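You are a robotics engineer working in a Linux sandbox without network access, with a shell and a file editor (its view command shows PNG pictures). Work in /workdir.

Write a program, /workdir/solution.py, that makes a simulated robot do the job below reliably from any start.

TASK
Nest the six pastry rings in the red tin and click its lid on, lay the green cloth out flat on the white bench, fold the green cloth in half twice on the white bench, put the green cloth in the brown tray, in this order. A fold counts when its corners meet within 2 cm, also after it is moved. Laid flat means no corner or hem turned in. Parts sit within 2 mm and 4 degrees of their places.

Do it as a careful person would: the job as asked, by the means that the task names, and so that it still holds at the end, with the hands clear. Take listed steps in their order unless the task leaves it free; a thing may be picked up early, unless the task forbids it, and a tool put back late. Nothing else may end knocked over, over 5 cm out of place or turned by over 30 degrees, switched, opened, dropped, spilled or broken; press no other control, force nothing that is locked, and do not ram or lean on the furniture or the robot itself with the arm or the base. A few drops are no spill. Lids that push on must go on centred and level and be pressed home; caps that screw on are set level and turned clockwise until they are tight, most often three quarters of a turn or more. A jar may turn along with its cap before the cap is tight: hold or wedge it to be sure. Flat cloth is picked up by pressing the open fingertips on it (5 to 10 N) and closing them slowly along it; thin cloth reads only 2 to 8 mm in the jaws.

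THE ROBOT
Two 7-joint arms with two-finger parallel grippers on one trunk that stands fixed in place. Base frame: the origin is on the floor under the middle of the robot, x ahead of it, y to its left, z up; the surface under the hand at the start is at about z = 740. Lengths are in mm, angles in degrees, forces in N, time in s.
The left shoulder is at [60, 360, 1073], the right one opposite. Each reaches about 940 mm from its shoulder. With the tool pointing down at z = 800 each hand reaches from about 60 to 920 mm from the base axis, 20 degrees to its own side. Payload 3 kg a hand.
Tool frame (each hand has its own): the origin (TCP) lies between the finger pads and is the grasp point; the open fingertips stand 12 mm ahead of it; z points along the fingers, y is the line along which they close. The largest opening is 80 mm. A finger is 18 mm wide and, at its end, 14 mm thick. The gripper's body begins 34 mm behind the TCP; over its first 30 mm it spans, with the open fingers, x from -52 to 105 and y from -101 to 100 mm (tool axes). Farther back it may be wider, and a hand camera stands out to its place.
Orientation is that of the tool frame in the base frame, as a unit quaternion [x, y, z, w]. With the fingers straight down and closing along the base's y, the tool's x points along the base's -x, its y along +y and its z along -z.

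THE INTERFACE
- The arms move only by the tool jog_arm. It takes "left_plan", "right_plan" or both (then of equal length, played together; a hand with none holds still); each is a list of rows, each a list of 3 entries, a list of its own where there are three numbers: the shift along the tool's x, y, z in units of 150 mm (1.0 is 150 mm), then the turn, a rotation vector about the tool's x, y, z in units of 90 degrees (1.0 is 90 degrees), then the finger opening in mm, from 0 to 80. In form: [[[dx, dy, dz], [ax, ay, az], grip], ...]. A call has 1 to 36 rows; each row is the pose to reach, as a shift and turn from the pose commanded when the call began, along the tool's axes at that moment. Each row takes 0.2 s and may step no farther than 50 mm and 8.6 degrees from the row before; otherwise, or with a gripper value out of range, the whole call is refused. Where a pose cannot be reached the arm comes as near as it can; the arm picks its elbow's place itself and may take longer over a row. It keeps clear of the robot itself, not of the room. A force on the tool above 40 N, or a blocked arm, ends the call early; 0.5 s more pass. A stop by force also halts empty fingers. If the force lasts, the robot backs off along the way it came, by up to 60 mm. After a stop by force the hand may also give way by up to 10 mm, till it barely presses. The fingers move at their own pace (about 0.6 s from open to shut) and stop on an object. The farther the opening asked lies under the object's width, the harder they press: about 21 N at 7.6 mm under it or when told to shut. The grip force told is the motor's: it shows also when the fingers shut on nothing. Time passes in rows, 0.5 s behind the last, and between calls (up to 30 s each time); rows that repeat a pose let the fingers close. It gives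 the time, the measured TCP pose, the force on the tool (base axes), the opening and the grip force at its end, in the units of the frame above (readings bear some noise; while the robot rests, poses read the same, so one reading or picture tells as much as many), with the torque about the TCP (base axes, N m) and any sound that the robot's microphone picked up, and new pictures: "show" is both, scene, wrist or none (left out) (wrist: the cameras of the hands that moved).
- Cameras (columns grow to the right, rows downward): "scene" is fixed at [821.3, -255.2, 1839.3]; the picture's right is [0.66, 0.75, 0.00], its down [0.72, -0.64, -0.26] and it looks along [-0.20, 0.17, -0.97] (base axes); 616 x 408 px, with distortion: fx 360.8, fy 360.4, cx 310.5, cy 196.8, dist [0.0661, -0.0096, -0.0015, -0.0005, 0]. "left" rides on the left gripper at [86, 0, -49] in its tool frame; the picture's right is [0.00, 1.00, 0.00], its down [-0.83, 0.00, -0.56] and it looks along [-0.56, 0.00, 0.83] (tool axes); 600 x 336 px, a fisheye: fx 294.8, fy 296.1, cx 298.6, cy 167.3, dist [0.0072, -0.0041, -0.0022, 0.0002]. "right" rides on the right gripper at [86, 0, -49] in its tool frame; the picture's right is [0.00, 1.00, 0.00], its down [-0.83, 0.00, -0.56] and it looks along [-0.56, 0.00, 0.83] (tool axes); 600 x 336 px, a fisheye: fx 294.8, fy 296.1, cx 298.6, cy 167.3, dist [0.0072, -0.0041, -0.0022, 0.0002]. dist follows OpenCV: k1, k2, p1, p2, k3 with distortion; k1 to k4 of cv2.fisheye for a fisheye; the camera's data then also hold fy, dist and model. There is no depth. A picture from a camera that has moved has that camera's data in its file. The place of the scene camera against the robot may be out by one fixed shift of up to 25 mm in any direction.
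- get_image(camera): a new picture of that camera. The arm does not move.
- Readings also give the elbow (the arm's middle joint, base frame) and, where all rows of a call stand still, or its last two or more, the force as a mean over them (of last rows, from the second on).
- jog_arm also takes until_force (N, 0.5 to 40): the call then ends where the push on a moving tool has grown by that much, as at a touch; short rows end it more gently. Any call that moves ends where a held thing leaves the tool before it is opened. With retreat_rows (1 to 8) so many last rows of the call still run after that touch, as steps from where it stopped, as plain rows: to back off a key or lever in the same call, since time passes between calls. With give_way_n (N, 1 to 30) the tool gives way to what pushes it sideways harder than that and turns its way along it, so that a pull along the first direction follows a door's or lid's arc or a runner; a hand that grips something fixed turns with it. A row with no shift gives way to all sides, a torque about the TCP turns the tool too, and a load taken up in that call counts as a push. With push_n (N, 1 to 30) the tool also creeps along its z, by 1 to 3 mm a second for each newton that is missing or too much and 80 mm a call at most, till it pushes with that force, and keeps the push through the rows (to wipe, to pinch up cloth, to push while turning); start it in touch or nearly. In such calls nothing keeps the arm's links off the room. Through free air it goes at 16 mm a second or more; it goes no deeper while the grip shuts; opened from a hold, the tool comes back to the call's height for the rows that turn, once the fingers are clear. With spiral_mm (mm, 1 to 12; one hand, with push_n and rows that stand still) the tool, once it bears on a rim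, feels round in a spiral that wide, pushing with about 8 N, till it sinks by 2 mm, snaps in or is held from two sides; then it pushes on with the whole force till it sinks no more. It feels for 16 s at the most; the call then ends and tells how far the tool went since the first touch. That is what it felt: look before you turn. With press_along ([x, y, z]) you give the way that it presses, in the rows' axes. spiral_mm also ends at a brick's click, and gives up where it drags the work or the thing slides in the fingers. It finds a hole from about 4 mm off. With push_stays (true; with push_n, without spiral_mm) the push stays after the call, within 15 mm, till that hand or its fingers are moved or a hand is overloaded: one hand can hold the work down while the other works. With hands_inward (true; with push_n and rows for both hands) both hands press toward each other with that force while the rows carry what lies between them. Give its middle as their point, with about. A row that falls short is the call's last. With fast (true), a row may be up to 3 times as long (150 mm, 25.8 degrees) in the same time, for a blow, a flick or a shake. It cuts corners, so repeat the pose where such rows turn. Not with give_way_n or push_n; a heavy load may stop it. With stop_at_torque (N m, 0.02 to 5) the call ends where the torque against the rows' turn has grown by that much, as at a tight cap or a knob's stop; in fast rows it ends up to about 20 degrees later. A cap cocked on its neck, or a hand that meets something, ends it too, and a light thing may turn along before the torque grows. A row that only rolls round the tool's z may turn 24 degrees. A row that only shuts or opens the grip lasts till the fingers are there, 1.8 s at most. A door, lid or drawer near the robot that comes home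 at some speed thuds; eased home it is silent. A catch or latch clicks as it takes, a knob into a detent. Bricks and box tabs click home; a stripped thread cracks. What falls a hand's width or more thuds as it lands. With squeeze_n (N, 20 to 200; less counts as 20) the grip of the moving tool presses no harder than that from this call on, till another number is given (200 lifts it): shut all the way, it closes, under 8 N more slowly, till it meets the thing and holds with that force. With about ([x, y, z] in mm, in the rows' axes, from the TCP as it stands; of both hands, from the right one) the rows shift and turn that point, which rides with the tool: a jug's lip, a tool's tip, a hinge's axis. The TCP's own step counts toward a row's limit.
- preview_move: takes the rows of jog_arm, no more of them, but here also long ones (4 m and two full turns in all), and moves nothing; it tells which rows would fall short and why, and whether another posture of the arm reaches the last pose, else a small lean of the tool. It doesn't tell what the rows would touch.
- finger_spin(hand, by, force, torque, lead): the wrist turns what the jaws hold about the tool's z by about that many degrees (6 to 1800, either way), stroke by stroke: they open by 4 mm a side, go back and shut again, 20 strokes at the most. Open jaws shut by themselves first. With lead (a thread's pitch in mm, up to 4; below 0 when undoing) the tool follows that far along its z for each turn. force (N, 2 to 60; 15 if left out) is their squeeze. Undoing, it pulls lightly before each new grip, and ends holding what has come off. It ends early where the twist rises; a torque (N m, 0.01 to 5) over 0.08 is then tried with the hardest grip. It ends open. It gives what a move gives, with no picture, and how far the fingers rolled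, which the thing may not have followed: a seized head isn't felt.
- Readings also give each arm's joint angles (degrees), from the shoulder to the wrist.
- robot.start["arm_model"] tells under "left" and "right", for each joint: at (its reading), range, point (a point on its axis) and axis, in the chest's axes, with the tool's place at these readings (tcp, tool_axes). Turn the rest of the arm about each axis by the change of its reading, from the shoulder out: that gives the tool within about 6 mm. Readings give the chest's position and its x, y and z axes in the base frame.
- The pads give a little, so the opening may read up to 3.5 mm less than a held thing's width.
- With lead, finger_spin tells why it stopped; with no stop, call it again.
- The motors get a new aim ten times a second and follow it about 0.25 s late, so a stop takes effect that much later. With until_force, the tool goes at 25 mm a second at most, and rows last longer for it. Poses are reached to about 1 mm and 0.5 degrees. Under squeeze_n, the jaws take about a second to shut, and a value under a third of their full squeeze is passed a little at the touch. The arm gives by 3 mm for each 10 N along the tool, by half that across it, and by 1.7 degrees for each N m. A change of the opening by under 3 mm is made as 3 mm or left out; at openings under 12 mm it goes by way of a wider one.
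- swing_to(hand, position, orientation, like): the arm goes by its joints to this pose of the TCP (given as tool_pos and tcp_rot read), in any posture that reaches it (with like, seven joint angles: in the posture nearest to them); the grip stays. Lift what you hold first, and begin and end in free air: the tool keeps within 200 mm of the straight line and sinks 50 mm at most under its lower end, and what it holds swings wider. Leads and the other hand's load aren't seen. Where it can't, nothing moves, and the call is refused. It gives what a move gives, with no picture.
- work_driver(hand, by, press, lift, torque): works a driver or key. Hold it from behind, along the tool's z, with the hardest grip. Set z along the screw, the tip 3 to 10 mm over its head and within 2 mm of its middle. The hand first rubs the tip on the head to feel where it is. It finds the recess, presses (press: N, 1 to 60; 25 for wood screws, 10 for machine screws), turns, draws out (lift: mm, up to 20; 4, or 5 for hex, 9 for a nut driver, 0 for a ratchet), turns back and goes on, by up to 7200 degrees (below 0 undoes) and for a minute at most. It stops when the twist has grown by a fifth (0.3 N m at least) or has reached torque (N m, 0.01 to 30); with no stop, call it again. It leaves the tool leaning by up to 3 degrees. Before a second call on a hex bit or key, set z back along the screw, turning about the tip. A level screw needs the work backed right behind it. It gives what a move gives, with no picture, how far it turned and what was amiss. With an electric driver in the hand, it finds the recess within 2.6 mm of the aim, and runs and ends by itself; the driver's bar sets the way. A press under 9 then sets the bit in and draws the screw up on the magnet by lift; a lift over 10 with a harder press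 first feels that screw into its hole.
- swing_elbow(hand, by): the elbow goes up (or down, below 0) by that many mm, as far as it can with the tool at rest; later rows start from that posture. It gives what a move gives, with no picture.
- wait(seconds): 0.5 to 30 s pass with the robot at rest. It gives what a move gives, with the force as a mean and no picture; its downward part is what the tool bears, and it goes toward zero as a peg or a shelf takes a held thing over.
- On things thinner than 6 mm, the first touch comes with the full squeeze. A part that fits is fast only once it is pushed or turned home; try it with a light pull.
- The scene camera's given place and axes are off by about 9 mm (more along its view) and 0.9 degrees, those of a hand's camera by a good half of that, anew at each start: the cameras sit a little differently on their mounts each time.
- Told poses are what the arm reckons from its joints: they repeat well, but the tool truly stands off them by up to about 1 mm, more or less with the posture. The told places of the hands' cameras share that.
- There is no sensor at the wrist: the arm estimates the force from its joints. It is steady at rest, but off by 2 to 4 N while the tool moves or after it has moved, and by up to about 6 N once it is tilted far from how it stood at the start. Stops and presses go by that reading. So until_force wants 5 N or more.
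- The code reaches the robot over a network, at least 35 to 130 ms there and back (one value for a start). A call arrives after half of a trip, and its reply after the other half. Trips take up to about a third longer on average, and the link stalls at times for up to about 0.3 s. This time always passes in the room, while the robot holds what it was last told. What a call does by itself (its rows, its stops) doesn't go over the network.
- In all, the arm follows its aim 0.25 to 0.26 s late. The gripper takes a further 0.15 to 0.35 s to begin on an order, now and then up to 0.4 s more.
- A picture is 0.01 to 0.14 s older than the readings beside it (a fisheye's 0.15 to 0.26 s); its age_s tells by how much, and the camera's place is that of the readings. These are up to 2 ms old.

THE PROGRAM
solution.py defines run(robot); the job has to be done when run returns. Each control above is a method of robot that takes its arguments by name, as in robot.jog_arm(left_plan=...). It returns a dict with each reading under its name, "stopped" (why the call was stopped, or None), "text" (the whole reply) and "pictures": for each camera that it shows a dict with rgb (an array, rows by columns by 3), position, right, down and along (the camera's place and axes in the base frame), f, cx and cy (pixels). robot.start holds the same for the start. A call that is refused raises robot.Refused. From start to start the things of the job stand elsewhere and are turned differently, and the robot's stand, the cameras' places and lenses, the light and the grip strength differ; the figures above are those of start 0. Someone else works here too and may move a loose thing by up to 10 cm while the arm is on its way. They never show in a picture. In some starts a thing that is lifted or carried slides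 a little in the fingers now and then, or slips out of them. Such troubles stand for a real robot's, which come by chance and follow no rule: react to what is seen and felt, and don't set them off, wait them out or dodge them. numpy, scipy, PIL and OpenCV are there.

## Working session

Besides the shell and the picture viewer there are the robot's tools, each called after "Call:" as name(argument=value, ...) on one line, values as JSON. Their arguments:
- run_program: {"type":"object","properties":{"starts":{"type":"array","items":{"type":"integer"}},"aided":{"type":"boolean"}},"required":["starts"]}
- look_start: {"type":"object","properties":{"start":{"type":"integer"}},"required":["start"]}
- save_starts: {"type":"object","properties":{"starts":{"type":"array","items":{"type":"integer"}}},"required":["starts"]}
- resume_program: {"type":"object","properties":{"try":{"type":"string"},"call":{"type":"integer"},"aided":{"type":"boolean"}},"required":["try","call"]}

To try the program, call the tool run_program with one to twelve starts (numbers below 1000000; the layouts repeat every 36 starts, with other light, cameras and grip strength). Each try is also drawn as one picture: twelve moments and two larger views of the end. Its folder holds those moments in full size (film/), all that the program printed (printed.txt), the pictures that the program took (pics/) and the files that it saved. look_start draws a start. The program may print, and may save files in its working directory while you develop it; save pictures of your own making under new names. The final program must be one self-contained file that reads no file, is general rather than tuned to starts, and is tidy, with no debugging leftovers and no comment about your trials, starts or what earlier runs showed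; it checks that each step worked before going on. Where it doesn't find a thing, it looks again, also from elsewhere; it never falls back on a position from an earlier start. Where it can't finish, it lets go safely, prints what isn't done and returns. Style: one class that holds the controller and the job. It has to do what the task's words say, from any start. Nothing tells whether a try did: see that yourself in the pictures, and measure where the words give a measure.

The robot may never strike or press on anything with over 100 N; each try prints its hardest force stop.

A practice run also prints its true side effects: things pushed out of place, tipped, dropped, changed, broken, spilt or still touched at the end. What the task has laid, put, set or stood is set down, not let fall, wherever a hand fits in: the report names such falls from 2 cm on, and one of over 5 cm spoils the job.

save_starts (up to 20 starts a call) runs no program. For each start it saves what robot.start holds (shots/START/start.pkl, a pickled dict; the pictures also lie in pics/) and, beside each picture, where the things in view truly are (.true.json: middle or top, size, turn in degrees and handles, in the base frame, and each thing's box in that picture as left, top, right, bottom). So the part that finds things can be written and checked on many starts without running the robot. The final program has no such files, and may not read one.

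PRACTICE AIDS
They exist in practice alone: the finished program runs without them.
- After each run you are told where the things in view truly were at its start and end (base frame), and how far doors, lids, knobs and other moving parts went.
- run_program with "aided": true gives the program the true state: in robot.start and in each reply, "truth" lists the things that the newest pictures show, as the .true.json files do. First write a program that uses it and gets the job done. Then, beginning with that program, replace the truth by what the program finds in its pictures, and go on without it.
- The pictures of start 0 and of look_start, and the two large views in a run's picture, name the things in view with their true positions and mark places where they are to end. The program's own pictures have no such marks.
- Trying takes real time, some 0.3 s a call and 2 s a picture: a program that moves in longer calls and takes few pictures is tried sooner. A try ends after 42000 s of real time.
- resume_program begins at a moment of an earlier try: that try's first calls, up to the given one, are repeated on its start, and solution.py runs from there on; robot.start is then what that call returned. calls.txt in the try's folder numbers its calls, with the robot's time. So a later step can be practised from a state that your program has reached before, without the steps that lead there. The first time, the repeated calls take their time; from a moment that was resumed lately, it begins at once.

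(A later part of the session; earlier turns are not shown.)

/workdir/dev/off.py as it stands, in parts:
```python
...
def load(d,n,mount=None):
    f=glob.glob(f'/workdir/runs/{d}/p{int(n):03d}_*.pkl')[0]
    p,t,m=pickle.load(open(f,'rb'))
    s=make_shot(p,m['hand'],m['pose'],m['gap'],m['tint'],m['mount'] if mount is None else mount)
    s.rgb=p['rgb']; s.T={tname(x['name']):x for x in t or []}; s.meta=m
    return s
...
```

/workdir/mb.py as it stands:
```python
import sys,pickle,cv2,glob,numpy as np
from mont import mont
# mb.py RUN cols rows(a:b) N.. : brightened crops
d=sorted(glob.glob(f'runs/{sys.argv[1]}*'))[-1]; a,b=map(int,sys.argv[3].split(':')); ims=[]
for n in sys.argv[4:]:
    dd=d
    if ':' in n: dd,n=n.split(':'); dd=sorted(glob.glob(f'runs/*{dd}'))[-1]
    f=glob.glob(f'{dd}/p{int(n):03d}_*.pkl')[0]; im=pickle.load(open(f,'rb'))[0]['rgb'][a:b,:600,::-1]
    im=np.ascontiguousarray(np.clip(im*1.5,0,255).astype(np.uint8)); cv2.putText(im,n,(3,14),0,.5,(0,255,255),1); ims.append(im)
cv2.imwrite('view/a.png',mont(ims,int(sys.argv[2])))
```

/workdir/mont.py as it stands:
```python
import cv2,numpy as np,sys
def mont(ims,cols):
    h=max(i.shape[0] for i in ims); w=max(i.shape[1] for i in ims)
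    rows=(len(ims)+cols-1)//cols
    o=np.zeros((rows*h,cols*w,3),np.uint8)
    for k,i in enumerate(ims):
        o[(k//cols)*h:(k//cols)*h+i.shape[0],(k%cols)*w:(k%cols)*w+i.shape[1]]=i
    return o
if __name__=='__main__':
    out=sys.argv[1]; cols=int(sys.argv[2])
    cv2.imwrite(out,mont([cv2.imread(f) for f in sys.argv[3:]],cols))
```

```bash
cd /workdir && cut -c1-230 runs/069_start27/log.txt; python3 mb.py 069 2 110:336 4 5
```

```text
[817s p1] [453.   92.9 761.9 -92.3 -11.2   0.5] [ 446.7 -107.2  763.5   87.6  -11.3    0.8]
[823s p2]   at [426.3  91.6 757.7] [ 420.7 -104.1  757.8] gaps 64.5 59.0 own [[377,118,745],[390,108,742],[407,110,746],[388,122,741]] nn 18 all 31 open 0.27 top 772
[823s p2] [426.3  91.6 757.7 -92.3 -11.2   1. ] [ 420.7 -104.1  757.8   87.9  -11.3   -0.5] [ 4.4 -0.2 16.1] [ 3.2 -1.  16.3]
[825s p3] MARK (v,u,z) [[0,0,742],[13,-10,745],[26,-9,752],[12,4,741]] nn 15 all 29
[825s p5] END real 58
```

View /workdir/view/a.png

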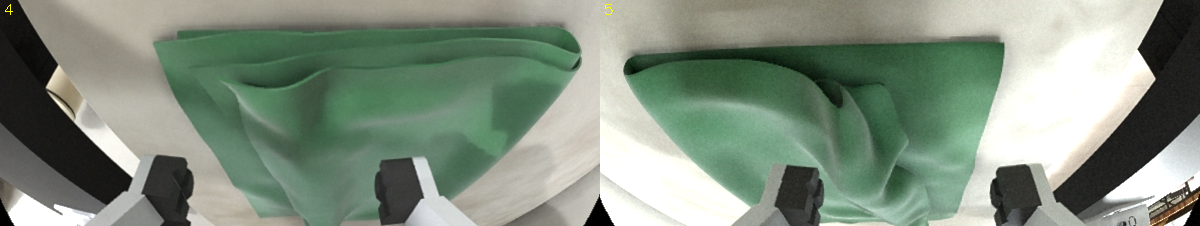

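```bash
cd /workdir && python3 - <<'E'
import pickle,cv2,glob,numpy as np
from mont import mont
ims=[]
for r,n in (('067',3),('066',17),('066',15)):
    f=glob.glob(f'runs/{r}_start27/p{n:03d}_*.pkl')[0]; im=pickle.load(open(f,'rb'))[0]['rgb'][186:336,175:425,::-1]
    im=cv2.resize(np.clip(im*1.7,0,255).astype(np.uint8),(600,360),interpolation=cv2.INTER_CUBIC); ims.append(im)
cv2.imwrite('view/a.png',mont(ims,3))
E
```

```text
(no output)
```

View /workdir/view/a.png

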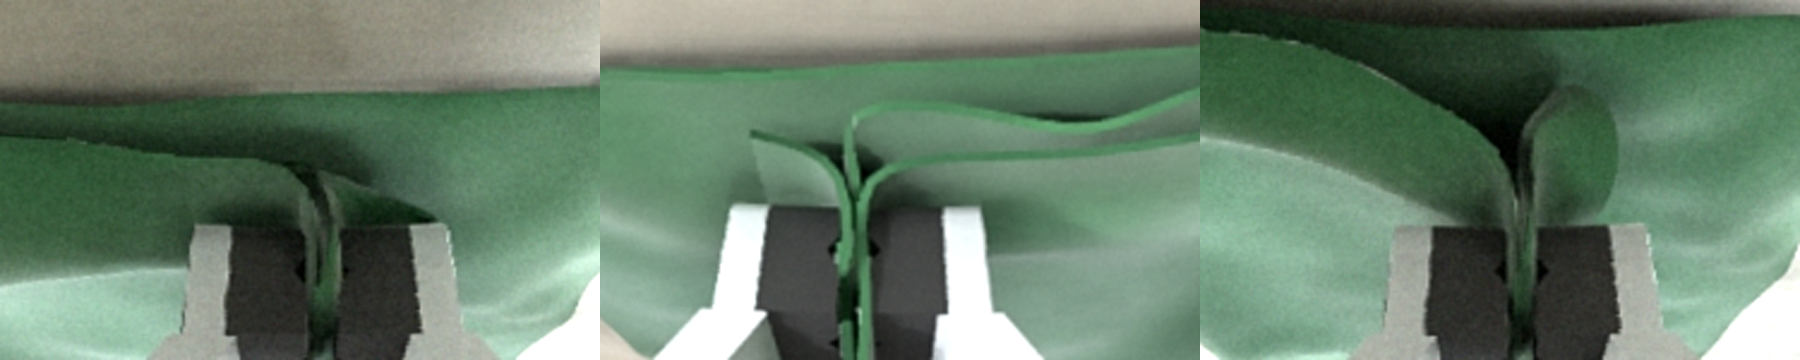

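```bash
cd /workdir && ls && wc -l src/*.py dev/*.py
```

```text
__pycache__
build.sh
dev
dump.py
mb.py
mont.py
mv.py
mz.py
mz2.py
pics
pk.py
runs
shots
solution.py
src
start0
view
   444 src/10_head.py
   219 src/20_cloth_vision.py
   167 src/30_control.py
   429 src/40_rings.py
    92 src/50_room.py
   315 src/60_cloth.py
   113 src/70_fold.py
    61 dev/base.py
    17 dev/bite.py
    22 dev/c1.py
    24 dev/c2.py
    61 dev/c3.py
     8 dev/c4.py
    19 dev/c5.py
     6 dev/c6.py
     9 dev/c7.py
    92 dev/cd.py
    14 dev/cl.py
    45 dev/dev.py
    23 dev/e1.py
    28 dev/e2.py
    13 dev/e3.py
    10 dev/e4.py
    29 dev/kin.py
    16 dev/off.py
    15 dev/p1.py
    28 dev/p2.py
     2 dev/r4.py
    12 dev/t1.py
    25 dev/t10.py
    15 dev/t11.py
    26 dev/t12.py
    29 dev/t2.py
    39 dev/t3.py
    22 dev/t4.py
    16 dev/t5.py
    25 dev/t6.py
    20 dev/t7.py
    11 dev/t8.py
    23 dev/t9.py
  2584 total
```

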